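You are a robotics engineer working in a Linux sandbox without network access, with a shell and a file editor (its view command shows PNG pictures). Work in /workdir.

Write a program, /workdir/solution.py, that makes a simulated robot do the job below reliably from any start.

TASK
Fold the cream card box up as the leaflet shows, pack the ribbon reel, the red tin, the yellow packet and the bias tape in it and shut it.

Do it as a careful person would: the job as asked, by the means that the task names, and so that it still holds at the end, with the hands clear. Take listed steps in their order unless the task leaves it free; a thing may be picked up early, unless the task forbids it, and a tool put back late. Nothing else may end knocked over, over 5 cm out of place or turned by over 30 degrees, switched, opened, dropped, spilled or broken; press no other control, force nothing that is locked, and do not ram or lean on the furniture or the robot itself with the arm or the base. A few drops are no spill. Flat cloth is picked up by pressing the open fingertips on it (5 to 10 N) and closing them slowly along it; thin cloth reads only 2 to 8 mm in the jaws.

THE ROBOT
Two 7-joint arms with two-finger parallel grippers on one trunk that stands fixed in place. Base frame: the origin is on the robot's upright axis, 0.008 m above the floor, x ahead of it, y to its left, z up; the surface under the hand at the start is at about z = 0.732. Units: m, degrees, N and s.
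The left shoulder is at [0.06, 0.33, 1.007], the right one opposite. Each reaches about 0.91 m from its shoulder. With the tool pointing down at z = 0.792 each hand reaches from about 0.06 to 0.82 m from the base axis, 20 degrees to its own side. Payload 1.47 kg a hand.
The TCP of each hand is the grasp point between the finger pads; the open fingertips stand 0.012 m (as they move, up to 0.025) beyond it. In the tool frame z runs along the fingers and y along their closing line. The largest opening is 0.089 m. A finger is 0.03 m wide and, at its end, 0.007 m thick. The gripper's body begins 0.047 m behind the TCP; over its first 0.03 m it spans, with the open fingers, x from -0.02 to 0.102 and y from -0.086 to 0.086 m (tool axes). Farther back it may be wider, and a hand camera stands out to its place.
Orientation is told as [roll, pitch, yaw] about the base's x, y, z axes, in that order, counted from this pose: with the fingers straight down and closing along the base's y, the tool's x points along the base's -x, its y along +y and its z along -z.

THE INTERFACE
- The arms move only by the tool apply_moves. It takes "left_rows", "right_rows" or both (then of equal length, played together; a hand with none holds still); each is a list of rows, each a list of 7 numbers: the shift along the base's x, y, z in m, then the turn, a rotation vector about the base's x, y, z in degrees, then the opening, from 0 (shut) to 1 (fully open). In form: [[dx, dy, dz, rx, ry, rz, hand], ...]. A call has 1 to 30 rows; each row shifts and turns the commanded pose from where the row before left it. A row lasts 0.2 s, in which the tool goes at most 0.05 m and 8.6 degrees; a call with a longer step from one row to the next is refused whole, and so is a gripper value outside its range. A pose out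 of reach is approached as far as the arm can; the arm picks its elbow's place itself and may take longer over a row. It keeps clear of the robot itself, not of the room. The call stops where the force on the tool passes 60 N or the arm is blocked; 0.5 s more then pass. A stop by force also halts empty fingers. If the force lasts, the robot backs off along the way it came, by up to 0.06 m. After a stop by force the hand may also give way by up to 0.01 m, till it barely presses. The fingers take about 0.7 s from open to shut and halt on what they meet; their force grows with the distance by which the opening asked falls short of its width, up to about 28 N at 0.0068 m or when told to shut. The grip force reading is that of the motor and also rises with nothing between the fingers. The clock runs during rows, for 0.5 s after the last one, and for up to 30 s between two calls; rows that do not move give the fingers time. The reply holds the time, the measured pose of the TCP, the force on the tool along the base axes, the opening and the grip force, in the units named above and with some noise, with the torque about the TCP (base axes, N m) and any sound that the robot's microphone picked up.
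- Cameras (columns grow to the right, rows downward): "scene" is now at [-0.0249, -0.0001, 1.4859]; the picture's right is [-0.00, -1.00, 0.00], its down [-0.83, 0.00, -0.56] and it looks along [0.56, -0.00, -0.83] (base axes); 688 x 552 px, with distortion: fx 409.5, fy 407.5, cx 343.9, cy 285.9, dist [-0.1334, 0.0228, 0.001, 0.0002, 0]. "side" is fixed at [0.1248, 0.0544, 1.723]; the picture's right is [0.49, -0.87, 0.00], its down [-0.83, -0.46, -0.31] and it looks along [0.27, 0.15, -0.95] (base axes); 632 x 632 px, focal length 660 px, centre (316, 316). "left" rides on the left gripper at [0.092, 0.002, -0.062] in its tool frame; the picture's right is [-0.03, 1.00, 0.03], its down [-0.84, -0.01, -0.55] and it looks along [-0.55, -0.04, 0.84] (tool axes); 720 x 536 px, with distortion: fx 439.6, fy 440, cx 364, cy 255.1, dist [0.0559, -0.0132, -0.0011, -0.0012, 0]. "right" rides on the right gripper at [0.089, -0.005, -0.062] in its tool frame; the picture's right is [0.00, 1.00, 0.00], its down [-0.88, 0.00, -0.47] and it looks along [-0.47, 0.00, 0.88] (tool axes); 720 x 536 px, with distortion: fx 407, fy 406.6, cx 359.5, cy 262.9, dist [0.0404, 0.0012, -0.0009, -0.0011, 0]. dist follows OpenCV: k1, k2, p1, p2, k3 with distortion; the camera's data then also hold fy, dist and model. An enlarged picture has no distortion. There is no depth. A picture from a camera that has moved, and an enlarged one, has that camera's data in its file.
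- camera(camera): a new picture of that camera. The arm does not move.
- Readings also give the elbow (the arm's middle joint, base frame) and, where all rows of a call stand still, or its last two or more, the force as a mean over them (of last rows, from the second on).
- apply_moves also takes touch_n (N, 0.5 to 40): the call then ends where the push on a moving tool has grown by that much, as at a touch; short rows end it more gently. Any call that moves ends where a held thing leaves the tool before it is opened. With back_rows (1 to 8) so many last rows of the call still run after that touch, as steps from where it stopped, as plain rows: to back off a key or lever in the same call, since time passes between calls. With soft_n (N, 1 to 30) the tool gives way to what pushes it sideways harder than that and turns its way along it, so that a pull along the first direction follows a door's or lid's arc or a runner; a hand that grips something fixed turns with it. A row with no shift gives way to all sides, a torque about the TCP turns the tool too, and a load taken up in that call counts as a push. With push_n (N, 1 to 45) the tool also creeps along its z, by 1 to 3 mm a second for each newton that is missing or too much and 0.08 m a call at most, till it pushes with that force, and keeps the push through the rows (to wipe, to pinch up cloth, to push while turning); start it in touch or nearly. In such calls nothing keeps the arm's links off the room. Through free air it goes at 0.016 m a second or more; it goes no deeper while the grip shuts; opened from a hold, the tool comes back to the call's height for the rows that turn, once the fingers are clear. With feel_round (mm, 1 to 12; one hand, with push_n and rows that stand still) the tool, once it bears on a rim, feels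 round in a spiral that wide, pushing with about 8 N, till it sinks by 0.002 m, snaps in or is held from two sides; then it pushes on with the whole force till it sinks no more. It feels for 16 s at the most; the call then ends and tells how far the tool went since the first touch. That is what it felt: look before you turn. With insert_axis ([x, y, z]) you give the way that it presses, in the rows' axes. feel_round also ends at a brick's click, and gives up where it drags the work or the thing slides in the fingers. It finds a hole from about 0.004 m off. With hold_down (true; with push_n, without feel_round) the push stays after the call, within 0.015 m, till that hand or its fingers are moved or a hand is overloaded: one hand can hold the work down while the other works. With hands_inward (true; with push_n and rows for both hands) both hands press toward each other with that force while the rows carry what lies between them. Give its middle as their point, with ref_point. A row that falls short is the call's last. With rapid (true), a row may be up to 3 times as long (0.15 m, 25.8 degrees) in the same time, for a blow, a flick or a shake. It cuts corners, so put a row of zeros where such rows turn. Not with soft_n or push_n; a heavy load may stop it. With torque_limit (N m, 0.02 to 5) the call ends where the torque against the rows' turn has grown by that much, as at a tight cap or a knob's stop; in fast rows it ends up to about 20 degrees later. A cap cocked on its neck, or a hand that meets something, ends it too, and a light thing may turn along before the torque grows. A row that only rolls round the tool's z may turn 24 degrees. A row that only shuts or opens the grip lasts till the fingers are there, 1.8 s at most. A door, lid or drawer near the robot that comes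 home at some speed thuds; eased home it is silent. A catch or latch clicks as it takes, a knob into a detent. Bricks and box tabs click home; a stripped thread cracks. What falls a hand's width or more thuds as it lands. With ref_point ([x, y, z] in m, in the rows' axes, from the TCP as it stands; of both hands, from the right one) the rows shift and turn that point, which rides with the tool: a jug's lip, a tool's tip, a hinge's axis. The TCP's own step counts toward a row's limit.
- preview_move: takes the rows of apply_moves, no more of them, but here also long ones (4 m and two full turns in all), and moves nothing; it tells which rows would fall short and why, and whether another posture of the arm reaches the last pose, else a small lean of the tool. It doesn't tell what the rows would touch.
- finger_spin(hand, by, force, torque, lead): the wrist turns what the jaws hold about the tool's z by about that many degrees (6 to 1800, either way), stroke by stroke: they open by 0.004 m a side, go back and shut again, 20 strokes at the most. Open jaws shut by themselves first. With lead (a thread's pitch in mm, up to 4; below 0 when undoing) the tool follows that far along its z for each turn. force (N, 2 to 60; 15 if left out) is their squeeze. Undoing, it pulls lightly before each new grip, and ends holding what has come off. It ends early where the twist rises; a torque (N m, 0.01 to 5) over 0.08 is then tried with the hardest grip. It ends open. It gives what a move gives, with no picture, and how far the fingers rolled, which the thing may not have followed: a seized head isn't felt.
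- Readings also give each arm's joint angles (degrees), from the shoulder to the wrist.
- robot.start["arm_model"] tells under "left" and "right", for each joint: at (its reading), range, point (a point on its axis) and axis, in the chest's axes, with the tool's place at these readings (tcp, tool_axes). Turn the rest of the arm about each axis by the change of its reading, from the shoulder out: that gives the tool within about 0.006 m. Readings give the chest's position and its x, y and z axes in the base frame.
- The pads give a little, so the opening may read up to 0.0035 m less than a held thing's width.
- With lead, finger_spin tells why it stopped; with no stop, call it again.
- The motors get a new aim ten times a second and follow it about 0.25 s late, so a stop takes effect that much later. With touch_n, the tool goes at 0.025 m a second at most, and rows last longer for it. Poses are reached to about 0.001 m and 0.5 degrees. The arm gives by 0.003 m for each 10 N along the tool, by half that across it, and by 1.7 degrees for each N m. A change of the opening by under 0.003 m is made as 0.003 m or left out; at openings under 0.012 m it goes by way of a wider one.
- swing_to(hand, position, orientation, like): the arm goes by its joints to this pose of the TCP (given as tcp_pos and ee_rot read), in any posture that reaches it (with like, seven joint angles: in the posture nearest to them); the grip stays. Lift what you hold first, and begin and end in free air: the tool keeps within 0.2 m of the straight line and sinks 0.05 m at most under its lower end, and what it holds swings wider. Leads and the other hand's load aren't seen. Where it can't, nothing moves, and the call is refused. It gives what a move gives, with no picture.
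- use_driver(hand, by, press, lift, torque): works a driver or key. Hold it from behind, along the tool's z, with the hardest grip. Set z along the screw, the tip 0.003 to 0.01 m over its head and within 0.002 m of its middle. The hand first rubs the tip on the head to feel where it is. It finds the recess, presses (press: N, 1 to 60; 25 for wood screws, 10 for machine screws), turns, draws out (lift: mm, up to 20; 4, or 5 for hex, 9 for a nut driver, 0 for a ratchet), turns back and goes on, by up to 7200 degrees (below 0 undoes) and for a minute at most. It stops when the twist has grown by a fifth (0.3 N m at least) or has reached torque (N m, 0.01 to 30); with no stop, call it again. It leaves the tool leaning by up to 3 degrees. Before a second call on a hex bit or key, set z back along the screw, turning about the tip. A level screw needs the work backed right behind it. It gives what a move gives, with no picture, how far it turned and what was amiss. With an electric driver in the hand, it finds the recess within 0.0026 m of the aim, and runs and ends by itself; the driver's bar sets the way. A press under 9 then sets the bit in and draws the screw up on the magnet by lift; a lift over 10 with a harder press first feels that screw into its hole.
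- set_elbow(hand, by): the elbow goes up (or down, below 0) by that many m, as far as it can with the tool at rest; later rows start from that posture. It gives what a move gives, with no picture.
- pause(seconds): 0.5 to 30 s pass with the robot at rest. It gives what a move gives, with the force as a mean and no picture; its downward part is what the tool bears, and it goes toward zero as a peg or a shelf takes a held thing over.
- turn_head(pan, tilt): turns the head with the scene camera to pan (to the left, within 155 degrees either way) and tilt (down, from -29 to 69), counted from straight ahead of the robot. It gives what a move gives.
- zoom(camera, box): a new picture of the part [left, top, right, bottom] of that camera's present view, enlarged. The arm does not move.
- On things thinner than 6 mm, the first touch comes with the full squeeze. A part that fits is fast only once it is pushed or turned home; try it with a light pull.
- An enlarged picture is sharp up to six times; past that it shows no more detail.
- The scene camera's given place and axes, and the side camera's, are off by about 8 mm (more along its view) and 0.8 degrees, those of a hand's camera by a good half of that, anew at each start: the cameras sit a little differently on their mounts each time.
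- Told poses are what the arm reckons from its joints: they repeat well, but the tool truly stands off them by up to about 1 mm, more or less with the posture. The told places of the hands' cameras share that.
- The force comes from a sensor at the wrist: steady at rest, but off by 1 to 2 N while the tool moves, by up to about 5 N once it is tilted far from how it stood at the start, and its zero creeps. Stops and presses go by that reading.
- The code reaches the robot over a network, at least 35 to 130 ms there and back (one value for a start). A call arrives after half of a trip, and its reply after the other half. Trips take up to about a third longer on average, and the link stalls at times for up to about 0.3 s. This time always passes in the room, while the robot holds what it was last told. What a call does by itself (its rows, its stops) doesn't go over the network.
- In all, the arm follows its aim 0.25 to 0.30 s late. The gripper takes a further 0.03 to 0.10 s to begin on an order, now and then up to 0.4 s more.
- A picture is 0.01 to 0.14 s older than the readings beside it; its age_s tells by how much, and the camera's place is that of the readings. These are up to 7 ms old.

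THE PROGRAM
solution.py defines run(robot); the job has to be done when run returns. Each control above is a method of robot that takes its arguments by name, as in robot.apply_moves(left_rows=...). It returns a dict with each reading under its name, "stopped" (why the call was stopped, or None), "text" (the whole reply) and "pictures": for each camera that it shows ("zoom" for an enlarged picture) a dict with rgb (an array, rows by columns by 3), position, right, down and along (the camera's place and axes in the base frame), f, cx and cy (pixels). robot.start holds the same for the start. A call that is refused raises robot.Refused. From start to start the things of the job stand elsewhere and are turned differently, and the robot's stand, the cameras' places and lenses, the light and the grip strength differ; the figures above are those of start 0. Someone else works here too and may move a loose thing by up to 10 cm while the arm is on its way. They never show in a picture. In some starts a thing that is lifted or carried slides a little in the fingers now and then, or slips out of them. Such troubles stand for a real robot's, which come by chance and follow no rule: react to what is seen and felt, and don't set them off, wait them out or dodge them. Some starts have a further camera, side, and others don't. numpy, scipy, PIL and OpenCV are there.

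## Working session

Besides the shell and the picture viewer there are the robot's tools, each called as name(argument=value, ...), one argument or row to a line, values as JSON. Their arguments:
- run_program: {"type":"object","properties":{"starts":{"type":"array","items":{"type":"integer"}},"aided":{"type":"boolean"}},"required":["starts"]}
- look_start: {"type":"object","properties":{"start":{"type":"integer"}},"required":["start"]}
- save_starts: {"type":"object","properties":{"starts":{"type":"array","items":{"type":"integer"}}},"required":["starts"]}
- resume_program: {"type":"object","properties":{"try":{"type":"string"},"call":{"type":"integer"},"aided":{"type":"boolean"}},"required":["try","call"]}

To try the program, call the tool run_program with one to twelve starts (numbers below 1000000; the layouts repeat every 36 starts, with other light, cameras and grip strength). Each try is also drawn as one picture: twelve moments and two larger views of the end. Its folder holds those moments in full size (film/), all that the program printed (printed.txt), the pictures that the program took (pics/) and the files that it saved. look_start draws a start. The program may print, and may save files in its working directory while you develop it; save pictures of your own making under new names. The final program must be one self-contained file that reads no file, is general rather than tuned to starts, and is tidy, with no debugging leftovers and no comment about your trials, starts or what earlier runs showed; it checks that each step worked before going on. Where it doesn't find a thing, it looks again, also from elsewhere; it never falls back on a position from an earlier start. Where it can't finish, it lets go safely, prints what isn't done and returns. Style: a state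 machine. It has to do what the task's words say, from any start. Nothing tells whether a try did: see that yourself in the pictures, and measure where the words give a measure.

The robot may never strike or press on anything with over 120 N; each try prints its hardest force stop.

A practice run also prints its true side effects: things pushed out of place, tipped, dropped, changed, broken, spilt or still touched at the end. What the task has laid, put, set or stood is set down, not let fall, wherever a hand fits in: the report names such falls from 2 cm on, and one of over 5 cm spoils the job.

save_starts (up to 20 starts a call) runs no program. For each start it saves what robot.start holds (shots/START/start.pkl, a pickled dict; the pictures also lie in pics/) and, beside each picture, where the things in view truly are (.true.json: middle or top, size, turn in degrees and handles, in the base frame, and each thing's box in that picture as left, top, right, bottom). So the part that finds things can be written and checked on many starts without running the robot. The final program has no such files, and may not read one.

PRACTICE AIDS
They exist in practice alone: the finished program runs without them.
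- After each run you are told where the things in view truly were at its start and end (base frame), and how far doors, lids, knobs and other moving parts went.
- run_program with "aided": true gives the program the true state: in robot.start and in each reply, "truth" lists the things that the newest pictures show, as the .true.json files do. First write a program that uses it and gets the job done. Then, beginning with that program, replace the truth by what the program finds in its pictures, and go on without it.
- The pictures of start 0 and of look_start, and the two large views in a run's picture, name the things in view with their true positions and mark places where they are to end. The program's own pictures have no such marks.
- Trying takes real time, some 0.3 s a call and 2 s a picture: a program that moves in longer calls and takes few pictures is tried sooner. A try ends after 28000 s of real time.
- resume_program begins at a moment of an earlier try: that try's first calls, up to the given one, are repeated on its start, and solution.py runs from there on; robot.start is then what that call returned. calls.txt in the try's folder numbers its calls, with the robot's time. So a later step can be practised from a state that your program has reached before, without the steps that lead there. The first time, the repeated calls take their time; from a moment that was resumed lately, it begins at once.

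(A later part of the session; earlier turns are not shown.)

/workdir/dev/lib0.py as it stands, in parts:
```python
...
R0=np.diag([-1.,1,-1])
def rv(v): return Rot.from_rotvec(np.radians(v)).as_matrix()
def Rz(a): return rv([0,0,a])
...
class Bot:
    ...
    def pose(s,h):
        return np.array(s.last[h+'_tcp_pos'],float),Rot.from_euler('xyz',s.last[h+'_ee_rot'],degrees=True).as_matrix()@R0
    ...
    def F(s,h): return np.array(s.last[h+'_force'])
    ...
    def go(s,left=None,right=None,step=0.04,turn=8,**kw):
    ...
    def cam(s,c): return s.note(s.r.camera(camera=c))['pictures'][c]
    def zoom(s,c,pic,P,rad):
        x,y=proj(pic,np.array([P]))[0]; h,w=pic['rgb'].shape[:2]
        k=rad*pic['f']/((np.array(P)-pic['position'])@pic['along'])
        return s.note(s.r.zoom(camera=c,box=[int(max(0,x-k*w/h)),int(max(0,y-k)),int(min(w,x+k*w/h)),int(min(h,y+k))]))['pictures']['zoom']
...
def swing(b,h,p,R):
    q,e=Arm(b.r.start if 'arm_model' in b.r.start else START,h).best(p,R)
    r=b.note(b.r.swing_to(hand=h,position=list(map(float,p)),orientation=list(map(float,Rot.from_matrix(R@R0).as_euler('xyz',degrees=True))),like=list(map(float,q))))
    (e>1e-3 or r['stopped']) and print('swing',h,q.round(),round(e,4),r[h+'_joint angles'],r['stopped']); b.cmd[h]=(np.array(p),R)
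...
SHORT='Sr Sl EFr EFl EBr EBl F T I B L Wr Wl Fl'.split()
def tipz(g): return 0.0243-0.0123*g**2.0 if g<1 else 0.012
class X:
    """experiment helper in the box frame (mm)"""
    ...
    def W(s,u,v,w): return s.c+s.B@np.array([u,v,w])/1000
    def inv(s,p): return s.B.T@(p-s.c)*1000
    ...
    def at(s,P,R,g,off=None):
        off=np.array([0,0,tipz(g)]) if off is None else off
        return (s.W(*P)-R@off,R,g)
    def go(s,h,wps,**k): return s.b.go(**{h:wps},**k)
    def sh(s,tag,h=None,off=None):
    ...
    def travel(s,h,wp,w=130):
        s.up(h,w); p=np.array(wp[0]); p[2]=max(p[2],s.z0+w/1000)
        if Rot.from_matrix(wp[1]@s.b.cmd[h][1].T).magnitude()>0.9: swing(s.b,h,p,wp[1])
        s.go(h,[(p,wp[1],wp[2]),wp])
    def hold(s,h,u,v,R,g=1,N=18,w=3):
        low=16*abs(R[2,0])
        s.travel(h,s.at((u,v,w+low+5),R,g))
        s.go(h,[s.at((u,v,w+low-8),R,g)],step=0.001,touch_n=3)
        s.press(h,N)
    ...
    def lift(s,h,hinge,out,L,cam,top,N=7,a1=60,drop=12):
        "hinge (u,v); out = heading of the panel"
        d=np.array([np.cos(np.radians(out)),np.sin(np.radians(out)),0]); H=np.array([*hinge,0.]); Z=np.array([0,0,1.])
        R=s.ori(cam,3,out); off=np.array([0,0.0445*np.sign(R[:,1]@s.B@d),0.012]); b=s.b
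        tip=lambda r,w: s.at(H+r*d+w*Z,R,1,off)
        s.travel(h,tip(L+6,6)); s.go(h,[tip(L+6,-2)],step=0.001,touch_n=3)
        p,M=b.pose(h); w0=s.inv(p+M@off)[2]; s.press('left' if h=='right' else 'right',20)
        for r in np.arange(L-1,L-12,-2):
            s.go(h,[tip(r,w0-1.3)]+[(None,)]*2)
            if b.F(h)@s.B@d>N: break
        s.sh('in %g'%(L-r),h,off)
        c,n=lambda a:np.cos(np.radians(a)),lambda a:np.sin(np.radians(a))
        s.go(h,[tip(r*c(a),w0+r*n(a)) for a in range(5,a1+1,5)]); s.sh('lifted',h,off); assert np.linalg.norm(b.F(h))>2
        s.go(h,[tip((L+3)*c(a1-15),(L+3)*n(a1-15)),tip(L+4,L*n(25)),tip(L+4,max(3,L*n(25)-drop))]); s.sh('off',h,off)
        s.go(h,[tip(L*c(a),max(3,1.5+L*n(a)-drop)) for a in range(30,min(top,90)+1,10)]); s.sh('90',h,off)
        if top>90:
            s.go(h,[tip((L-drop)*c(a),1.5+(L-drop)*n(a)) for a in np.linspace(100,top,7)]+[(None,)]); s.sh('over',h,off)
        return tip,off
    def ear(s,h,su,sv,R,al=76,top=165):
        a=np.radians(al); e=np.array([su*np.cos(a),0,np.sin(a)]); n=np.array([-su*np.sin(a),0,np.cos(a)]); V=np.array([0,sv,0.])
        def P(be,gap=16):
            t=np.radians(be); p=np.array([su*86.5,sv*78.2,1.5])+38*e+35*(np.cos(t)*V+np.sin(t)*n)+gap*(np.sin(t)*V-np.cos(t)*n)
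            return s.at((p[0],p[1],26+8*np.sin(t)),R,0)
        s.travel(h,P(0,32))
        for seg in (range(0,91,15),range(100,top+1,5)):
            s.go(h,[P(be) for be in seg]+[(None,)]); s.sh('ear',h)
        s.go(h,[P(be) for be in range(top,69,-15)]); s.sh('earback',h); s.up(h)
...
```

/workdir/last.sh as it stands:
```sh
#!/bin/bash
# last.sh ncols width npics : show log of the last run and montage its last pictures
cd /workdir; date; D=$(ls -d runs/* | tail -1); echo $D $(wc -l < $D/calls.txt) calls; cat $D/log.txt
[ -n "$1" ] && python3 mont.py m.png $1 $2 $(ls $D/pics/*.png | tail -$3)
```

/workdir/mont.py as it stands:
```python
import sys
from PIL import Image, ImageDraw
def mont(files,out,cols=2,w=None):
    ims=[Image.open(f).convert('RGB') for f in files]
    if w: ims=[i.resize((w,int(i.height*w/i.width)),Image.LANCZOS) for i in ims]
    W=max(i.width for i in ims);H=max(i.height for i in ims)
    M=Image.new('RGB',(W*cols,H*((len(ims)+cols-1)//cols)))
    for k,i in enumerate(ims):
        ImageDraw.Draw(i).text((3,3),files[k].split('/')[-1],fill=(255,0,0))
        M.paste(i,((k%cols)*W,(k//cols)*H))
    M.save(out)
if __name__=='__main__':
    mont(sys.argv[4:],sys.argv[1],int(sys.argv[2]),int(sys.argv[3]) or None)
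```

View /workdir/start0/pics/000_scene.png

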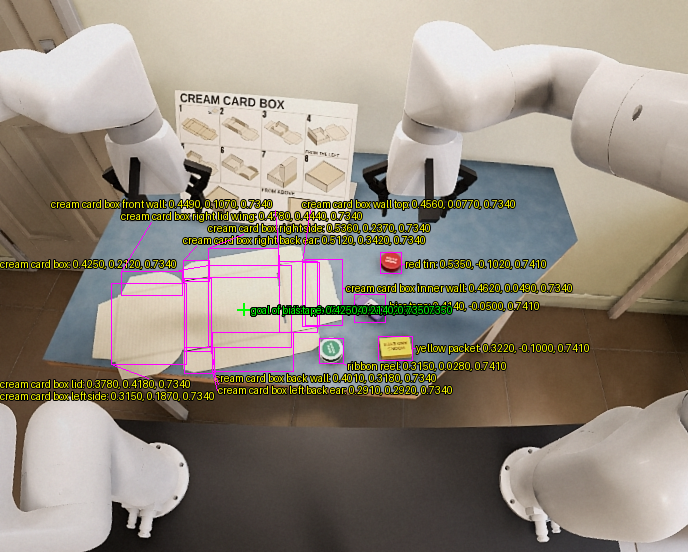

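```bash
cd /workdir && ls runs/003_start0/pics runs/003_start0 pics; cat dev/geo.py; cat dev/top.py; cat shots/22/pics/000_scene.true.json | head -c 3000
```

```text
pics:

runs/003_start0:
calls.txt
film
film.png
pics
printed.txt
solution.py

runs/003_start0/pics:
000_left.json
000_left.png
000_right.json
000_right.png
000_scene.json
000_scene.png
000_side.json
000_side.png
002_scene.json
002_scene.png
003_zoom.json
003_zoom.png
004_zoom.json
004_zoom.png
005_zoom.json
005_zoom.png
006_zoom.json
006_zoom.png
007_zoom.json
007_zoom.png
008_zoom.json
008_zoom.png
009_zoom.json
009_zoom.png
import json,glob,numpy as np
np.set_printoptions(precision=1,suppress=True)
A={}
for s in range(40):
    T={}
    for f in glob.glob(f'shots/{s}/pics/*.true.json'):
        for t in json.load(open(f))['things']: T[t['name']]=t
    b=T['cream card box']; c=np.array(b['centre']); a=np.radians(b['yaw']); R=np.array([[np.cos(a),np.sin(a),0],[-np.sin(a),np.cos(a),0],[0,0,1]])
    for n,t in T.items():
        if 'pivot' in t:
            A.setdefault(n,[]).append(np.r_[R@(t['pivot']-c),R@(t['centre']-c),R@(np.array(t['handles'][0])-c) if 'handles' in t else [0,0,0]]*1000)
for n,v in A.items(): print(n[15:].ljust(18),len(v),np.mean(v,0))
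import sys; sys.path.insert(0,'dev')
from lib0 import *
import json
T=[]
for s in range(36):
    d=pickle.load(open(f'shots/{s}/start.pkl','rb')); z=json.load(open(f'shots/{s}/pics/000_scene.true.json'))['things']; z=[t for t in z if t['name']=='cream card box'][0]['foot_top_z'][0]
    k=230
    Y,X=np.meshgrid(np.arange(0.8,-0.6,-1/k),np.arange(1.1,0.1,-1/k))
    m=proj(d['pictures']['scene'],np.dstack([X,Y,X*0+z])).astype(np.float32)
    im=cv2.remap(d['pictures']['scene']['rgb'],m[...,0],m[...,1],cv2.INTER_AREA)[...,::-1].copy()
    px=lambda x,y:(int((0.8-y)*k),int((1.1-x)*k))
    for y in(.33,-.33): cv2.circle(im,px(.06,y),int(.70*k),(0,255,0),1)
    cv2.drawMarker(im,px(.43,.08),(0,0,255),0,8); cv2.putText(im,str(s),(2,20),0,.7,(0,0,255),2)
    T.append(im)
cv2.imwrite('m.png',np.vstack([np.hstack(T[i:i+6]) for i in range(0,36,6)]))
{"time_s": 0.0, "things": [{"name": "cream card box", "centre": [0.445, 0.124, 0.734], "size": [0.173, 0.163, 0.003], "yaw": -7.0, "tilt": 0, "foot_top_z": [0.733, 0.736], "box": [272, 218, 355, 290]}, {"name": "ribbon reel", "centre": [0.332, -0.173, 0.742], "size": [0.052, 0.052, 0.019], "yaw": -69.0, "tilt": 0, "foot_top_z": [0.733, 0.752], "box": [427, 293, 452, 317]}, {"name": "cream card box inside", "top": [0.445, 0.126, 0.736], "size": [0.146, 0.126], "yaw": -7.0}, {"name": "red tin", "centre": [0.593, -0.119, 0.741], "size": [0.043, 0.043, 0.018], "yaw": 35.0, "tilt": 0, "foot_top_z": [0.733, 0.75], "box": [408, 204, 425, 220]}, {"name": "yellow packet", "centre": [0.392, -0.145, 0.741], "size": [0.059, 0.038, 0.016], "yaw": -53.0, "tilt": 0, "foot_top_z": [0.733, 0.749], "box": [412, 267, 443, 294]}, {"name": "bias tape", "centre": [0.491, -0.148, 0.741], "size": [0.068, 0.033, 0.017], "yaw": -74.0, "tilt": 0, "foot_top_z": [0.733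, 0.75], "box": [413, 237, 443, 254]}, {"name": "cream card box back wall", "centre": [0.457, 0.231, 0.734], "moves": "turns", "axis": [0.99, -0.11, 0.0], "pivot": [0.454, 0.205, 0.734], "now": -0.0, "shut_open": [90.0, 0.0], "box": [251, 215, 293, 276]}, {"name": "cream card box left side", "centre": [0.332, 0.137, 0.734], "moves": "turns", "axis": [0.11, 0.99, 0.0], "pivot": [0.359, 0.134, 0.734], "now": -0.0, "shut_open": [90.0, 0.0], "box": [266, 276, 339, 311]}, {"name": "cream card box left back ear", "centre": [0.345, 0.244, 0.734], "handles": [[0.358, 0.265, 0.734]], "moves": "turns", "axis": [0.99, -0.11, 0.0], "pivot": [0.341, 0.214, 0.734], "now": 0.0, "shut_open": [90.0, 0.0], "box": [243, 272, 272, 296]}, {"name": "cream card box right side", "centre": [0.557, 0.111, 0.734], "moves": "turns", "axis": [-0.11, -0.99, 0.0], "pivot": [0.531, 0.114, 0.734], "now": -0.0, "shut_open": [90.0, 0.0], "box": [294, 203, 359, 229]}, {"name": "cream card box front wall", "centre": [0.432, 0.016, 0.734], "moves": "turns", "axis": [-0.99, 0.11, 0.0], "pivot": [0.435, 0.043, 0.734], "now": -0.0, "shut_open": [90.0, 0.0], "box": [341, 230, 377, 295]}, {"name": "cream card box right back ear", "centre": [0.569, 0.218, 0.734], "handles": [[0.568, 0.241, 0.734]], "moves": "turns", "axis": [0.99, -0.11, 0.0], "pivot": [0.567, 0.189, 0.734], "now": 0.0, "shut_open": [90.0, 0.0], "box": [273, 201, 300, 218]}, {"name": "cream card box wall top", "centre": [0.429, -0.013, 0.734], "moves": "turns", "axis": [-0.99, 0.11, 0.0], "pivot": [0.429, -0.01, 0.734], "now": -0.0, "shut_open": [90.0, 0.0], "box": [364, 235, 379, 294]}, {"name": "cream card box left front ear", "centre": [0.32, 0.03, 0.734], "handles": [[0.328, 0.006, 0.734]], "moves": "turns", "axis": [-0.99, 0.11, 0.0], "pivot":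 [0.323, 0.059, 0.734], "now": -0.0, "shut_open": [90.0, 0.0], "box": [334, 291, 364, 314]}, {"name": "cream card box lid", "centre": [0.469, 0.334, 0.734], "moves": "turns", "axis": [0.99, -0.11, 0.0], "pivot": [0.46, 0.258, 0.734], "now": 0.0
```

View /workdir/runs/003_start0/pics/008_zoom.png

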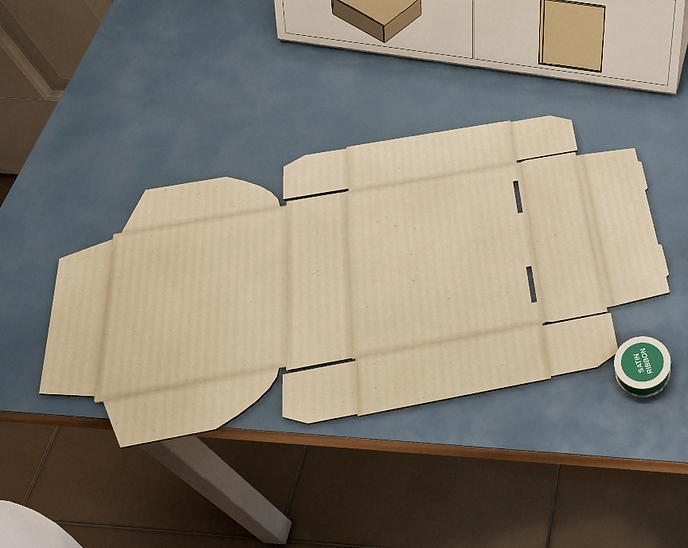

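```bash
cd /workdir && python3 mont.py m.png 2 690 runs/003_start0/pics/004_zoom.png runs/003_start0/pics/005_zoom.png runs/003_start0/pics/006_zoom.png runs/003_start0/pics/007_zoom.png
```

```text
(no output)
```

View /workdir/m.png

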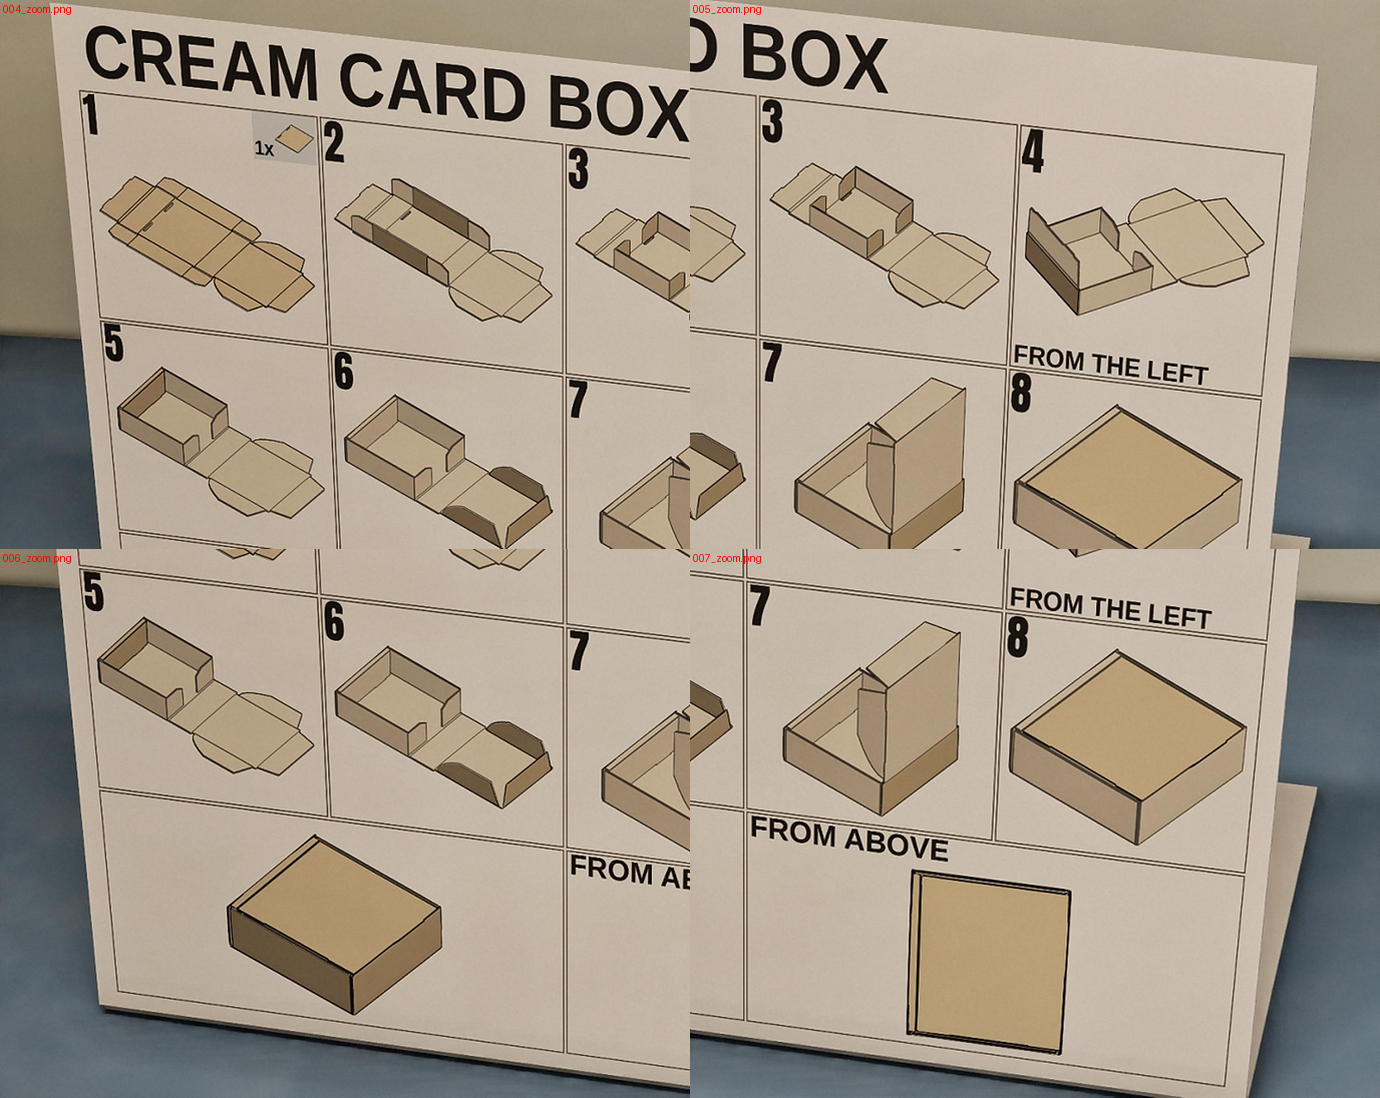

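```bash
cd /workdir && python3 - <<'E'
import re
s=open('dev/lib0.py').read()
a=s.index("    def hold(s,h"); b=s.index("    def ear(s,h")
new='''    def hold(s,h,u,v,R,g=0,N=35,w=3):
        low=16*abs(R[2,0])+(6.5+44.5*g)*abs(R[2,1])
        s.travel(h,s.at((u,v,w+low+3),R,g))
        s.go(h,[(None,)]*8,push_n=N,hold_down=True,insert_axis=[0,0,-1]); s.sh('hold',h)
    def lift(s,h,hinge,out,L,cam,top,d_in=11,a1=60,drop=12,dbg=False):
        "hinge (u,v); out = heading of the panel"
        d=np.array([np.cos(np.radians(out)),np.sin(np.radians(out)),0]); H=np.array([*hinge,0.]); Z=np.array([0,0,1.])
        R=s.ori(cam,3,out); off=np.array([0,0.0445*np.sign(R[:,1]@s.B@d),0.012]); b=s.b
        tip=lambda r,w: s.at(H+r*d+w*Z,R,1,off)
        s.travel(h,tip(L+6,6)); s.go(h,[tip(L+6,-2)]+[(None,)]*2,step=0.004); s.sh('down',h,off)
        r=L-d_in
        s.go(h,[tip(r,-2)]+[(None,)]*2,step=0.003); s.sh('in',h,off)
        for seg in ([(5,10),(15,20),(25,30),range(35,a1+1,5)] if dbg else [range(5,a1+1,5)]):
            s.go(h,[tip(r*c(a),r*n(a)) for a in seg]); s.sh('lifted',h,off)
        s.sh('holder','left' if h=='right' else 'right')
        assert np.linalg.norm(b.F(h))>1.5
        s.go(h,[tip((L+3)*c(a1-15),(L+3)*n(a1-15)),tip(L+4,L*n(25)),tip(L+4,max(3,L*n(25)-drop))]); s.sh('off',h,off)
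        s.go(h,[tip(L*c(a),max(3,1.5+L*n(a)-drop)) for a in range(30,min(top,90)+1,10)]); s.sh('90',h,off)
        if top>90:
            s.go(h,[tip((L-drop)*c(a),1.5+(L-drop)*n(a)) for a in np.linspace(100,top,7)]+[(None,)]); s.sh('over',h,off)
        return tip,off
'''
s=s[:a]+new+s[b:]
s=s.replace("def tipz(g)","c,n=lambda a:np.cos(np.radians(a)),lambda a:np.sin(np.radians(a))\ndef tipz(g)")
open('dev/lib0.py','w').write(s)
E
cat > dev/clear.py <<'E'
import sys; sys.path.insert(0,'/workdir/dev')
from lib0 import *
from scipy.spatial import cKDTree
def boxpts(x0,x1,y0,y1,z0,z1,d=5):
    g=[np.linspace(a,b,int(abs(b-a)/d)+2) for a,b in((x0,x1),(y0,y1),(z0,z1))]
    P=np.stack(np.meshgrid(*g,indexing='ij'),-1); m=np.ones(P.shape[:3],bool); m[1:-1,1:-1,1:-1]=0; return P[m]
def hand(g):
    t=tipz(g)*1000; w=44.5*g; P=[]
    for s in(1,-1):
        P+=[boxpts(-15,15,s*w,s*(w+6.5),t-8,t),boxpts(-15,15,s*w,s*(w+14),t-50,t-8),boxpts(-20,20,s*w,s*(50+36*g),t-90,t-55)]
    P+=[boxpts(-37,37,-50,50,-150,-62),boxpts(-58,0,-25,25,-120,-80),boxpts(30,110,-23,23,-110,-55)]
    a,z=np.meshgrid(np.radians(np.arange(0,360,8)),np.arange(-290,-150,6)); P.append(np.c_[48*np.cos(a).ravel(),48*np.sin(a).ravel(),z.ravel()])
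    return np.vstack(P)
def ori(cam,lean=0,to=0): return rv(lean*np.array([-n(to),c(to),0]))@Rz(cam+180)@R0
def put(P,R,g,off=None):
    off=np.array([0,0,tipz(g)*1000]) if off is None else off
    return (hand(g)-off)@R.T+P
def gap(A,B): return cKDTree(A).query(B)[0].min()
if __name__=='__main__':
    for vl,ll in ((0,0),(20,0),(40,0),(40,15)):
      L=[put([86.5+r,vl,w],ori(90,ll,90),1,np.array([0,44.5,12])) for r,w in((53,0),(40,30),(21,37),(0,41),(-33,26))]
      for u,v,cam,lean,to in((-60,0,-90,20,-90),(-60,0,180,20,180),(-60,0,-135,20,-135),(-60,0,180,40,-90),(-60,0,-45,40,-135),(-60,-40,180,40,-90),(-60,-60,-90,20,-90),(-60,0,90,55,-90)):
        H=put([u,v,6],ori(cam,lean,to),0); print(vl,ll,(u,v,cam,lean,to),[round(gap(l,H)) for l in L],'low',np.sort(H[np.linalg.norm(H-[u,v,6],axis=1)>50,2])[0].round())
E
python3 dev/clear.py
```

```text
0 0 (-60, 0, -90, 20, -90) [19, 6, 1, 1, 1] low 43.0
0 0 (-60, 0, 180, 20, 180) [61, 37, 18, 1, 1] low 43.0
0 0 (-60, 0, -135, 20, -135) [34, 21, 6, 1, 0] low 43.0
0 0 (-60, 0, 180, 40, -90) [32, 19, 1, 1, 0] low 16.0
0 0 (-60, 0, -45, 40, -135) [53, 40, 24, 8, 1] low 16.0
0 0 (-60, -40, 180, 40, -90) [51, 40, 27, 23, 11] low 16.0
0 0 (-60, -60, -90, 20, -90) [41, 35, 24, 21, 4] low 43.0
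0 0 (-60, 0, 90, 55, -90) [23, 30, 14, 2, 1] low 18.0
20 0 (-60, 0, -90, 20, -90) [19, 6, 1, 1, 1] low 43.0
20 0 (-60, 0, 180, 20, 180) [61, 37, 18, 2, 0] low 43.0
20 0 (-60, 0, -135, 20, -135) [45, 26, 8, 1, 0] low 43.0
20 0 (-60, 0, 180, 40, -90) [39, 26, 17, 8, 1] low 16.0
20 0 (-60, 0, -45, 40, -135) [54, 42, 27, 17, 1] low 16.0
20 0 (-60, -40, 180, 40, -90) [61, 52, 42, 40, 25] low 16.0
20 0 (-60, -60, -90, 20, -90) [59, 52, 43, 36, 19] low 43.0
20 0 (-60, 0, 90, 55, -90) [39, 36, 17, 8, 1] low 18.0
40 0 (-60, 0, -90, 20, -90) [26, 16, 12, 2, 1] low 43.0
40 0 (-60, 0, 180, 20, 180) [61, 37, 18, 1, 1] low 43.0
40 0 (-60, 0, -135, 20, -135) [56, 35, 22, 7, 1] low 43.0
40 0 (-60, 0, 180, 40, -90) [51, 40, 27, 23, 11] low 16.0
40 0 (-60, 0, -45, 40, -135) [62, 51, 39, 27, 4] low 16.0
40 0 (-60, -40, 180, 40, -90) [75, 68, 61, 59, 42] low 16.0
40 0 (-60, -60, -90, 20, -90) [78, 69, 62, 52, 30] low 43.0
40 0 (-60, 0, 90, 55, -90) [57, 45, 30, 24, 5] low 18.0
40 15 (-60, 0, -90, 20, -90) [40, 32, 26, 22, 9] low 43.0
40 15 (-60, 0, 180, 20, 180) [62, 42, 25, 11, 1] low 43.0
40 15 (-60, 0, -135, 20, -135) [69, 51, 37, 22, 10] low 43.0
40 15 (-60, 0, 180, 40, -90) [61, 49, 39, 37, 22] low 16.0
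40 15 (-60, 0, -45, 40, -135) [73, 62, 50, 38, 19] low 16.0
40 15 (-60, -40, 180, 40, -90) [90, 81, 75, 73, 61] low 16.0
40 15 (-60, -60, -90, 20, -90) [97, 88, 81, 70, 53] low 43.0
40 15 (-60, 0, 90, 55, -90) [71, 60, 50, 41, 24] low 18.0
```

```bash
cd /workdir && python3 - <<'E'
s=open('dev/lib0.py').read()
s=s.replace("def tipz(g): return 0.0243-0.0123*g**2.0 if g<1 else 0.012","def tipz(g): return (np.sqrt(55**2-(35.465-44.45*(1-g))**2)-30.04)/1000")
open('dev/lib0.py','w').write(s)
E
cat > dev/e7.py <<'E'
def run(robot):
    z0=[t for t in robot.start['truth'] if t['name']=='cream card box'][0]['foot_top_z'][0]
    x=X(robot,z0); b=x.b; h='left'
    swing(b,'right',x.W(0,-350,250),x.ori(0)); swing(b,'left',x.W(0,100,200),x.ori(90))
    for su in (1,-1):
        out=90-90*su; D=np.array([su,0,0.]); H=86.5*D; L=53.2; Z=np.array([0,0,1.])
        def wp(d,th,w,z=3):
            R=x.ori(90,th,out+180); s=np.sign(R[:,1]@x.B@D); g=w/88.9
            return x.at(H-d*D+z*Z,R,g,np.array([0,-s*(w/2+6.5)/1000,tipz(g)]))
        def st(tag):
            p,R=b.pose(h); w=b.last[h+'_width']; s=np.sign(R[:,1]@x.B@D); t=tipz(w/.0889)
            i=x.inv(p+R@[0,-s*(w/2+.0065),t])-H; o=x.inv(p+R@[0,s*w/2,t])-H
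            x.sh('%s in(%.1f %.1f %.1f) out(%.1f %.1f) w%.1f G%.0f F%s'%(tag,i@D,i[1],i[2],o@D,o[2],w*1000,b.last[h+'_grasp_force'],(x.B.T@b.F(h)).round(1)))
        x.travel(h,wp(36,-2,88,8)); b.cam('left'); st('above')
        z=3-12
        x.go(h,[wp(36,-2,88,z)]+[(None,)]*2,step=0.004); st('down')
        for w in (84,80,76):
            x.go(h,[wp(w+6.5-L-max(0,w-82)/2,-2,w,z)]+[(None,)]*2); st('close')
        def geo(a,d):
            e=np.array([d+L*c(a),L*n(a)-3]); return d,np.degrees(np.arctan2(e[1],e[0])),np.linalg.norm(e)-6.5
        for a,d in ((7,29),(14,26),(22,23),(30,21),(40,20),(50,19),(60,18)):
            x.go(h,[wp(*geo(a,d),z)],turn=3); st('a%d'%a)
        d,th,w=geo(60,18)
        x.go(h,[wp(d,20,75,z),wp(d,0,88,z)],turn=5); st('rel')
        x.go(h,[wp(d,0,88,100)]); st('up')
E
cat dev/lib0.py dev/e7.py > solution.py
```

```text
(no output)
```

run_program(
  starts=[22],
  aided=true,
)

```text
start 22: the program ran to its end; ended at 56 s after 34 calls; force stops 0; side effects: none; picture: runs/017_start22/film.png
truly, at the start (base frame, m): cream card box middle [0.445, 0.124, 0.734], turned -7.0 degrees; ribbon reel middle [0.332, -0.173, 0.742], turned -69.0 degrees; cream card box inside top [0.445, 0.126, 0.736], turned -7.0 degrees; red tin middle [0.593, -0.119, 0.741], turned 35.0 degrees; yellow packet middle [0.392, -0.145, 0.741], turned -53.0 degrees; bias tape middle [0.491, -0.148, 0.741], turned -74.0 degrees; cream card box back wall middle [0.457, 0.231, 0.734], turned to -0.0 degrees (shut 90.0, open 0.0); cream card box left side middle [0.332, 0.137, 0.734], turned to -0.0 degrees (shut 90.0, open 0.0); cream card box left back ear middle [0.345, 0.244, 0.734], turned to 0.0 degrees (shut 90.0, open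 0.0); cream card box right side middle [0.557, 0.111, 0.734], turned to -0.0 degrees (shut 90.0, open 0.0); cream card box front wall middle [0.432, 0.016, 0.734], turned to -0.0 degrees (shut 90.0, open 0.0); cream card box right back ear middle [0.569, 0.218, 0.734], turned to 0.0 degrees (shut 90.0, open 0.0); cream card box wall top middle [0.429, -0.013, 0.734], turned to -0.0 degrees (shut 90.0, open 0.0); cream card box left front ear middle [0.32, 0.03, 0.734], turned to -0.0 degrees (shut 90.0, open 0.0); cream card box lid middle [0.469, 0.334, 0.734], turned to 0.0 degrees (shut 90.0, open 0.0); cream card box right front ear middle [0.545, 0.004, 0.734], turned to -0.0 degrees (shut 90.0, open 0.0)
truly, at the end (base frame, m): cream card box middle [0.45, 0.124, 0.734], turned -7.0 degrees; ribbon reel middle [0.332, -0.173, 0.742], turned -69.0 degrees; cream card box inside top [0.45, 0.126, 0.736], turned -7.0 degrees; red tin middle [0.593, -0.119, 0.741], turned 35.0 degrees; yellow packet middle [0.392, -0.145, 0.741], turned -53.0 degrees; bias tape middle [0.491, -0.148, 0.741], turned -74.0 degrees; cream card box left side middle [0.338, 0.137, 0.735], turned to 1.2 degrees (shut 90.0, open 0.0); cream card box left back ear middle [0.35, 0.244, 0.735], turned to 0.0 degrees (shut 90.0, open 0.0); cream card box left front ear middle [0.325, 0.03, 0.735], turned to 0.1 degrees (shut 90.0, open 0.0); cream card box back wall middle [0.463, 0.231, 0.734], turned to 0.0 degrees (shut 90.0, open 0.0); cream card box front wall middle [0.437, 0.016, 0.734], turned to 0.0 degrees (shut 90.0, open 0.0); cream card box wall top middle [0.434, -0.013, 0.734], turned to -0.0 degrees (shut 90.0, open 0.0); cream card box inner wall middle [0.43, -0.042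, 0.734], turned to -0.0 degrees (shut 90.0, open 0.0); cream card box left lid wing middle [0.374, 0.349, 0.734], turned to 0.0 degrees (shut 90.0, open 0.0); cream card box right side middle [0.562, 0.111, 0.734], turned to 0.8 degrees (shut 90.0, open 0.0); cream card box lid middle [0.475, 0.334, 0.734], turned to -0.0 degrees (shut 90.0, open 0.0)
truly, parts that move: cream card box back wall turns from 90 (shut) to 0 (open) degrees: -0 at the start, -0 to -0 on the way, 0 at the end; cream card box left side turns from 90 (shut) to 0 (open) degrees: -0 at the start, -0 to 1.2 on the way, 1.2 at the end; cream card box left back ear turns from 90 (shut) to 0 (open) degrees: 0 at the start, 0 to 0 on the way, 0 at the end; cream card box right side turns from 90 (shut) to 0 (open) degrees: -0 at the start, -0 to 2.7 on the way, 0.8 at the end; cream card box front wall turns from 90 (shut) to 0 (open) degrees: -0 at the start, -0 to -0 on the way, 0 at the end; cream card box right back ear turns from 90 (shut) to 0 (open) degrees: 0 at the start, 0 to 0 on the way, -0 at the end; cream card box wall top turns from 90 (shut) to 0 (open) degrees: -0 at the start, -0 to -0 on the way, -0 at the end; cream card box left front ear turns from 90 (shut) to 0 (open) degrees: -0 at the start, -0 to 0.1 on the way, 0.1 at the end
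```

```bash
cd /workdir && ./last.sh
```

```text
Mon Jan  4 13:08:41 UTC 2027
runs/017_start22 34 calls
above in(-35.8 -0.4 8.6) out(59.5 5.3) w88.8 G0 F[0.5 0.3 0.3] box [0. 0. 1.] -7 0
down in(-34.0 -0.3 2.6) out(62.0 -1.1) w89.6 G2 F[-4.7 2.9 19.3]
close in(-34.0 -0.1 2.2) out(60.1 0.1) w87.6 G9 F[-1.6 2.3 16.2]
close in(-30.8 -0.6 2.6) out(58.4 -0.2) w82.7 G8 F[-1.5 1.6 16.5]
close in(-27.7 -1.0 2.1) out(57.9 -0.4) w79.2 G8 F[-2.3 0.2 16.3]
a7 in(-28.6 -1.5 -2.5) out(53.8 0.7) w76.0 G5 F[-3.3 0.1 11. ]
a14 in(-23.5 -1.3 -5.8) out(52.3 3.9) w70.0 G4 F[2.7 0. 3.5] Sr=3 box [-2. -0. 1.] -7 0
  TEXT stopped in row 2 (left hand): the held thing left the tool; the commanded pose is now the measured one
a22 in(-22.3 -0.6 -7.1) out(50.2 9.9) w68.0 G0 F[ 1.1 -0.7 1.9] Sr=1
a30 in(-21.6 -0.4 -8.7) out(46.7 15.4) w65.9 G0 F[ 1. -0.1 1.9]
a40 in(-20.5 -0.2 -8.1) out(41.5 23.4) w63.1 G0 F[0.3 0.1 3.4]
a50 in(-19.5 0.0 -8.0) out(34.4 30.2) w59.6 G0 F[0.6 1. 3.6]
a60 in(-17.8 -0.1 -8.4) out(27.1 35.0) w56.0 G0 F[ 0.5 -0. 3. ] box [-3. -0. 1.] -7 0
rel in(-17.0 -0.6 0.0) out(79.9 -0.3) w90.4 G6 F[-2.4 0.7 11.4] box [-2. -0. 1.] -7 0
up in(-17.9 0.2 99.8) out(76.2 99.9) w87.6 G0 F[0.2 0.2 0.3]
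above in(-35.6 -0.5 7.0) out(58.4 3.7) w87.6 G0 F[0.1 0.1 0. ]
down in(-37.6 -0.4 2.3) out(58.4 0.1) w89.6 G5 F[-7.5 9.8 35.3]
close in(-38.1 -1.2 1.5) out(58.0 -0.0) w89.6 G16 F[-9.3 6.9 31.2] box [-3. -0. 1.] -7 0
close in(-36.0 -1.5 1.7) out(55.8 0.3) w85.3 G19 F[-8.9 7. 32.6] box [-2. -0. 1.] -7 0
close in(-31.3 -1.5 2.3) out(55.1 -0.3) w79.9 G18 F[-8.3 6.3 32. ]
a7 in(-29.2 -1.3 -3.1) out(56.4 0.8) w79.2 G14 F[-8.3 0.4 16.8]
  TEXT stopped in row 2 (left hand): the held thing left the tool; the commanded pose is now the measured one
a14 in(-26.4 -0.9 -8.5) out(51.1 1.1) w71.5 G0 F[-0.5 -0.5 2.3] box [5. 1. 1.] -7 0
a22 in(-23.9 0.5 -7.7) out(49.4 9.1) w68.7 G0 F[-0.6 -0.4 2.2] Sl=1
a30 in(-21.8 0.3 -7.3) out(46.7 16.4) w65.9 G0 F[-0.3 -0. 2.1]
a40 in(-20.2 0.2 -8.1) out(41.0 23.4) w62.4 G0 F[-1.2 -0.6 2.2]
a50 in(-19.4 0.4 -8.5) out(34.2 29.5) w59.2 G0 F[-1.7 -0.5 2.5]
a60 in(-17.8 0.2 -8.1) out(27.3 35.3) w56.0 G0 F[-1.5 -0.4 2.7]
rel in(-22.4 -0.5 0.0) out(75.0 -1.0) w90.9 G6 F[-1.2 1.4 18.5]
up in(-16.5 0.1 99.7) out(77.6 99.4) w87.6 G0 F[-0.2 0.1 0.1]
```

```bash
cd /workdir && ls runs/017_start22/film; cat runs/017_start22/calls.txt | cut -c1-200 | head -20
```

```text
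00_0s.png
01_10s.png
02_17s.png
03_22s.png
04_28s.png
05_33s.png
06_33s.png
07_38s.png
08_45s.png
09_50s.png
10_56s.png
11_56s.png
1 4.2 s swing_to
2 9.8 s swing_to
3 10.7 s apply_moves
4 12.7 s apply_moves
5 12.8 s camera
6 14.8 s apply_moves
7 16.6 s apply_moves
8 18.4 s apply_moves
9 20.3 s apply_moves
10 22.1 s apply_moves
11 23.1 s apply_moves
12 24.1 s apply_moves
13 25.3 s apply_moves
14 26.6 s apply_moves
15 27.8 s apply_moves
16 29.0 s apply_moves
17 31.6 s apply_moves
18 33.0 s apply_moves
19 33.8 s apply_moves
20 36.2 s apply_moves
```

View /workdir/runs/017_start22/film.png

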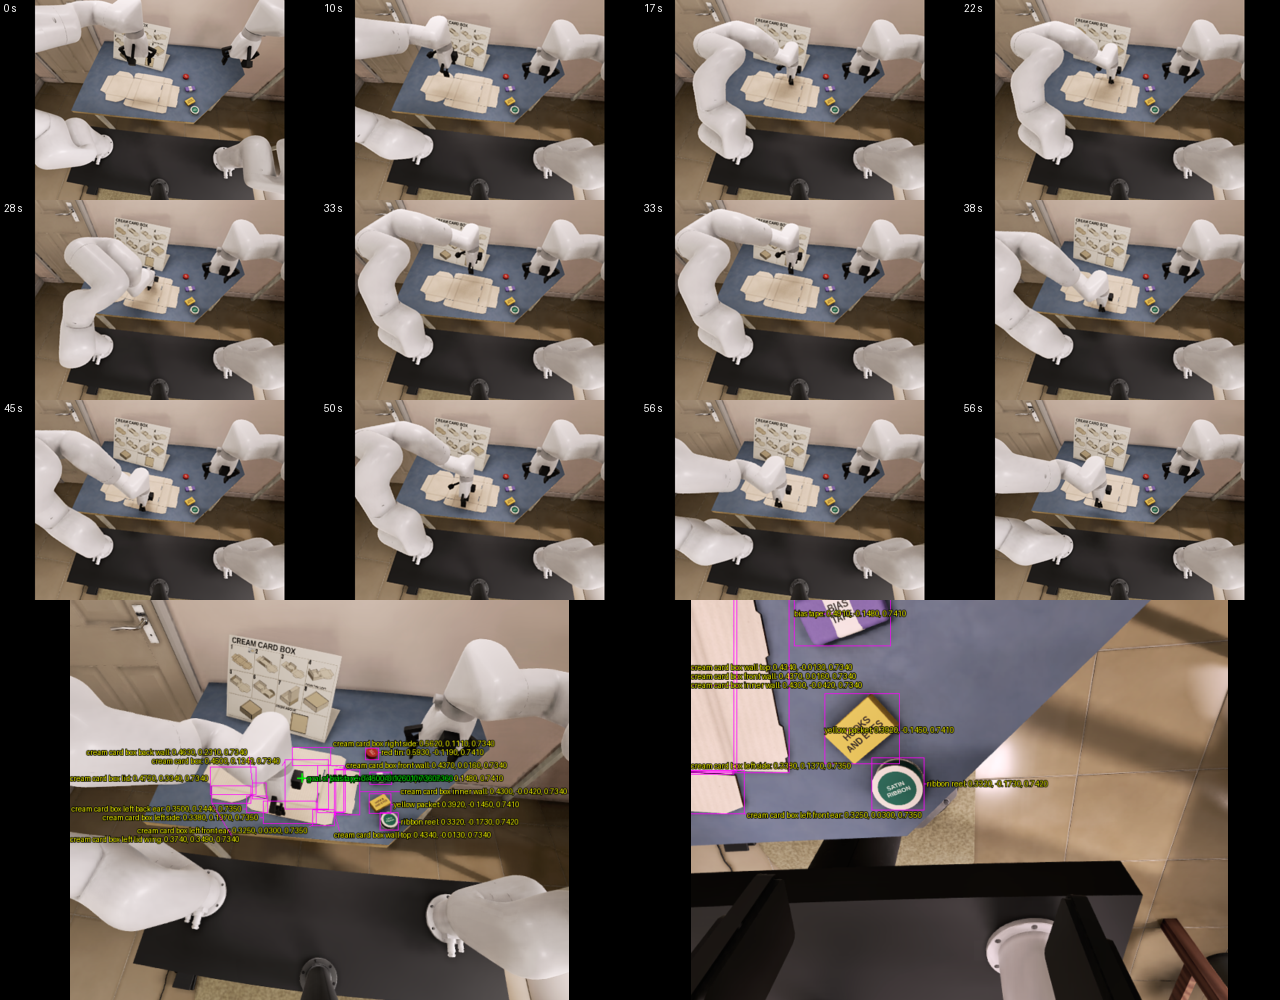

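```bash
cd /workdir && cat > dev/e8.py <<'E'
def run(robot):
    x=X(robot,0.7325); b=x.b; h='left'
    swing(b,'right',x.W(86,-250,150),x.ori(90,60,-90)); x.go('right',[(x.W(86,-250,70),x.ori(90,90,-90))])
    pic=b.cam('right'); su=1
    out=90-90*su; D=np.array([su,0,0.]); H=86.5*D; L=53.2; Z=np.array([0,0,1.])
    def wp(d,th,w,z=3):
        R=x.ori(90,th,out+180); s=np.sign(R[:,1]@x.B@D); g=w/88.9
        return x.at(H-d*D+z*Z,R,g,np.array([0,-s*(w/2+6.5)/1000,tipz(g)]))
    def st(tag):
        p,R=b.pose(h); w=b.last[h+'_width']; s=np.sign(R[:,1]@x.B@D); t=tipz(w/.0889)
        i=x.inv(p+R@[0,-s*(w/2+.0065),t])-H; o=x.inv(p+R@[0,s*w/2,t])-H
        x.sh('%s in(%.1f %.1f %.1f) out(%.1f %.1f) w%.1f G%.0f F%s'%(tag,i@D,i[1],i[2],o@D,o[2],w*1000,b.last[h+'_grasp_force'],(x.B.T@b.F(h)).round(1)))
    for z in (8,0,-6,-15):
        x.go(h,[wp(21,20,64,z)]); st('z%d'%z); b.zoom('right',pic,x.W(80,0,50),0.07)
    for w,th in ((64,0),(30,0),(30,20),(0,0),(0,20),(0,40)):
        for z in (8,0,-6,-15):
            x.go(h,[wp(100,th,w,z)]+[(None,)]*2); st('w%d th%d z%d'%(w,th,z))
        x.go(h,[wp(100,th,w,15)])
E
cat dev/lib0.py dev/e8.py > solution.py
```

```text
(no output)
```

resume_program(
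  try="017_start22",
  call=5,
  aided=true,
)

```text
start 22: the program ran to its end; ended at 61 s after 41 calls; force stops 0; side effects: the hand isn't clear of notions box; picture: runs/018_start22/film.png
truly, at the start (base frame, m): cream card box middle [0.445, 0.124, 0.734], turned -7.0 degrees; ribbon reel middle [0.332, -0.173, 0.742], turned -69.0 degrees; cream card box inside top [0.445, 0.126, 0.736], turned -7.0 degrees; red tin middle [0.593, -0.119, 0.741], turned 35.0 degrees; yellow packet middle [0.392, -0.145, 0.741], turned -53.0 degrees; bias tape middle [0.491, -0.148, 0.741], turned -74.0 degrees; cream card box back wall middle [0.457, 0.231, 0.734], turned to -0.0 degrees (shut 90.0, open 0.0); cream card box left side middle [0.332, 0.137, 0.734], turned to -0.0 degrees (shut 90.0, open 0.0); cream card box left back ear middle [0.345, 0.244, 0.734], turned to 0.0 degrees (shut 90.0, open 0.0); cream card box right side middle [0.557, 0.111, 0.734], turned to -0.0 degrees (shut 90.0, open 0.0); cream card box front wall middle [0.432, 0.016, 0.734], turned to -0.0 degrees (shut 90.0, open 0.0); cream card box right back ear middle [0.569, 0.218, 0.734], turned to 0.0 degrees (shut 90.0, open 0.0); cream card box wall top middle [0.429, -0.013, 0.734], turned to -0.0 degrees (shut 90.0, open 0.0); cream card box left front ear middle [0.32, 0.03, 0.734], turned to -0.0 degrees (shut 90.0, open 0.0); cream card box lid middle [0.469, 0.334, 0.734], turned to 0.0 degrees (shut 90.0, open 0.0); cream card box right front ear middle [0.545, 0.004, 0.734], turned to -0.0 degrees (shut 90.0, open 0.0)
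truly, at the end (base frame, m): cream card box middle [0.445, 0.124, 0.734], turned -7.0 degrees; ribbon reel middle [0.332, -0.173, 0.742], turned -69.0 degrees; cream card box inside top [0.445, 0.125, 0.736], turned -7.0 degrees; red tin middle [0.593, -0.119, 0.741], turned 35.0 degrees; yellow packet middle [0.392, -0.145, 0.741], turned -53.0 degrees; bias tape middle [0.491, -0.148, 0.741], turned -74.0 degrees; cream card box left side middle [0.333, 0.137, 0.734], turned to 0.0 degrees (shut 90.0, open 0.0); cream card box back wall middle [0.457, 0.231, 0.734], turned to 0.0 degrees (shut 90.0, open 0.0); cream card box front wall middle [0.433, 0.016, 0.734], turned to 0.0 degrees (shut 90.0, open 0.0); cream card box inner wall middle [0.426, -0.043, 0.734], turned to -0.0 degrees (shut 90.0, open 0.0); cream card box right side middle [0.557, 0.111, 0.734], turned to 0.0 degrees (shut 90.0, open 0.0); cream card box left back ear middle [0.345, 0.243, 0.734], turned to 0.0 degrees (shut 90.0, open 0.0); cream card box left front ear middle [0.32, 0.03, 0.734], turned to -0.0 degrees (shut 90.0, open 0.0); cream card box wall top middle [0.429, -0.014, 0.734], turned to -0.0 degrees (shut 90.0, open 0.0); cream card box right front ear middle [0.545, 0.004, 0.734], turned to -0.0 degrees (shut 90.0, open 0.0); cream card box right back ear middle [0.57, 0.218, 0.734], turned to 0.0 degrees (shut 90.0, open 0.0)
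truly, parts that move: cream card box back wall turns from 90 (shut) to 0 (open) degrees: -0 at the start, -0 to -0 on the way, 0 at the end; cream card box left side turns from 90 (shut) to 0 (open) degrees: -0 at the start, -0 to -0 on the way, 0 at the end; cream card box left back ear turns from 90 (shut) to 0 (open) degrees: 0 at the start, 0 to 0 on the way, 0 at the end; cream card box right side turns from 90 (shut) to 0 (open) degrees: -0 at the start, -0 to -0 on the way, 0 at the end; cream card box front wall turns from 90 (shut) to 0 (open) degrees: -0 at the start, -0 to -0 on the way, 0 at the end; cream card box right back ear turns from 90 (shut) to 0 (open) degrees: 0 at the start, 0 to 0 on the way, 0 at the end; cream card box wall top turns from 90 (shut) to 0 (open) degrees: -0 at the start, -0 to -0 on the way, -0 at the end; cream card box left front ear turns from 90 (shut) to 0 (open) degrees: -0 at the start, -0 to -0 on the way, -0 at the end
```

```bash
cd /workdir && ./last.sh 2 600 4
```

```text
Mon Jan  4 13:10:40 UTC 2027
runs/018_start22 46 calls
z8 in(-21.3 0.1 8.8) out(45.0 32.9) w64.0 G0 F[0.1 0.3 0. ] box [0. 0. 1.] -7 0
z0 in(-21.4 0.2 2.2) out(45.3 26.3) w64.4 G1 F[-1.1 1. 4.2]
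z-6 in(-23.5 -0.5 -1.2) out(44.6 22.8) w65.7 G3 F[-4.5 0.6 7.9]
z-15 in(-23.7 -0.6 -11.6) out(44.9 12.8) w66.4 G3 F[-3.1 0.1 5.5]
w64 th0 z8 in(-100.2 -0.4 9.0) out(-29.7 8.8) w64.0 G0 F[0.3 0.3 0. ]
w64 th0 z0 in(-99.9 -0.5 3.2) out(-29.0 3.1) w64.4 G2 F[-1.7 1. 5. ]
w64 th0 z-6 in(-98.9 -0.6 3.1) out(-26.7 2.6) w65.7 G6 F[-4.1 1.7 16.3]
w64 th0 z-15 in(-98.9 -0.6 2.9) out(-25.2 1.9) w67.2 G14 F[-8.6 5.1 33.6]
  TEXT stopped in row 1 (left hand): the held thing left the tool; the commanded pose is now the measured one
w30 th0 z8 in(-100.2 0.0 8.2) out(-63.7 8.3) w30.0 G0 F[0.4 0. 0.1]
w30 th0 z0 in(-99.5 -0.4 3.3) out(-62.6 3.3) w30.4 G1 F[-2.3 1.1 6.8]
w30 th0 z-6 in(-97.1 -0.9 2.3) out(-60.6 2.6) w30.0 G2 F[-1.3 0.1 14.1]
w30 th0 z-15 in(-97.5 -1.0 2.0) out(-58.9 2.0) w32.1 G7 F[-8.7 4.2 34. ]
  TEXT stopped in row 1 (left hand): the held thing left the tool; the commanded pose is now the measured one
w30 th20 z8 in(-99.4 0.0 8.2) out(-66.2 20.4) w28.8 G0 F[0.3 0. 0.3]
w30 th20 z0 in(-99.8 0.2 2.1) out(-66.7 14.2) w28.8 G0 F[-1.2 1.7 5.3]
w30 th20 z-6 in(-101.2 -0.5 -4.4) out(-66.9 8.0) w30.0 G0 F[-3. -0.3 4.9]
w30 th20 z-15 in(-101.5 -0.8 -9.4) out(-66.1 3.6) w31.2 G2 F[-5.6 1.1 13.3]
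w0 th0 z8 in(-99.8 0.0 8.5) out(-93.3 8.5) w0.0 G23 F[0. 0. 0.2]
w0 th0 z0 in(-99.0 -0.5 3.1) out(-92.5 3.2) w0.0 G22 F[-0.8 0. 5.5]
w0 th0 z-6 in(-97.8 -0.8 2.9) out(-91.3 3.0) w0.0 G22 F[-5.2 1.8 18.3]
w0 th0 z-15 in(-95.7 -1.7 2.7) out(-89.2 2.8) w0.0 G22 F[-10.1 4.1 36.9]
w0 th20 z8 in(-100.5 0.5 8.0) out(-94.3 10.2) w0.0 G23 F[0.3 0.1 0.1]
w0 th20 z0 in(-99.5 0.1 2.3) out(-93.3 4.5) w0.0 G23 F[-0.7 0.6 4.4]
w0 th20 z-6 in(-98.5 -0.5 1.3) out(-92.4 3.6) w0.0 G23 F[-3.4 2.2 15.7]
w0 th20 z-15 in(-97.4 -1.3 0.8) out(-91.4 3.2) w0.0 G22 F[-8.9 5.4 36.1]
w0 th40 z8 in(-100.2 -0.2 8.1) out(-95.2 12.3) w0.0 G23 F[-0.3 -0.1 -0.1]
w0 th40 z0 in(-99.6 -0.5 1.9) out(-94.6 6.1) w0.0 G23 F[-0.8 0.5 4.3]
w0 th40 z-6 in(-99.6 -0.5 1.6) out(-94.6 5.9) w0.0 G22 F[-2.6 -0. 17.6]
w0 th40 z-15 in(-99.6 -0.5 1.7) out(-94.7 5.9) w0.0 G22 F[-10.4 2.1 43.7]
```

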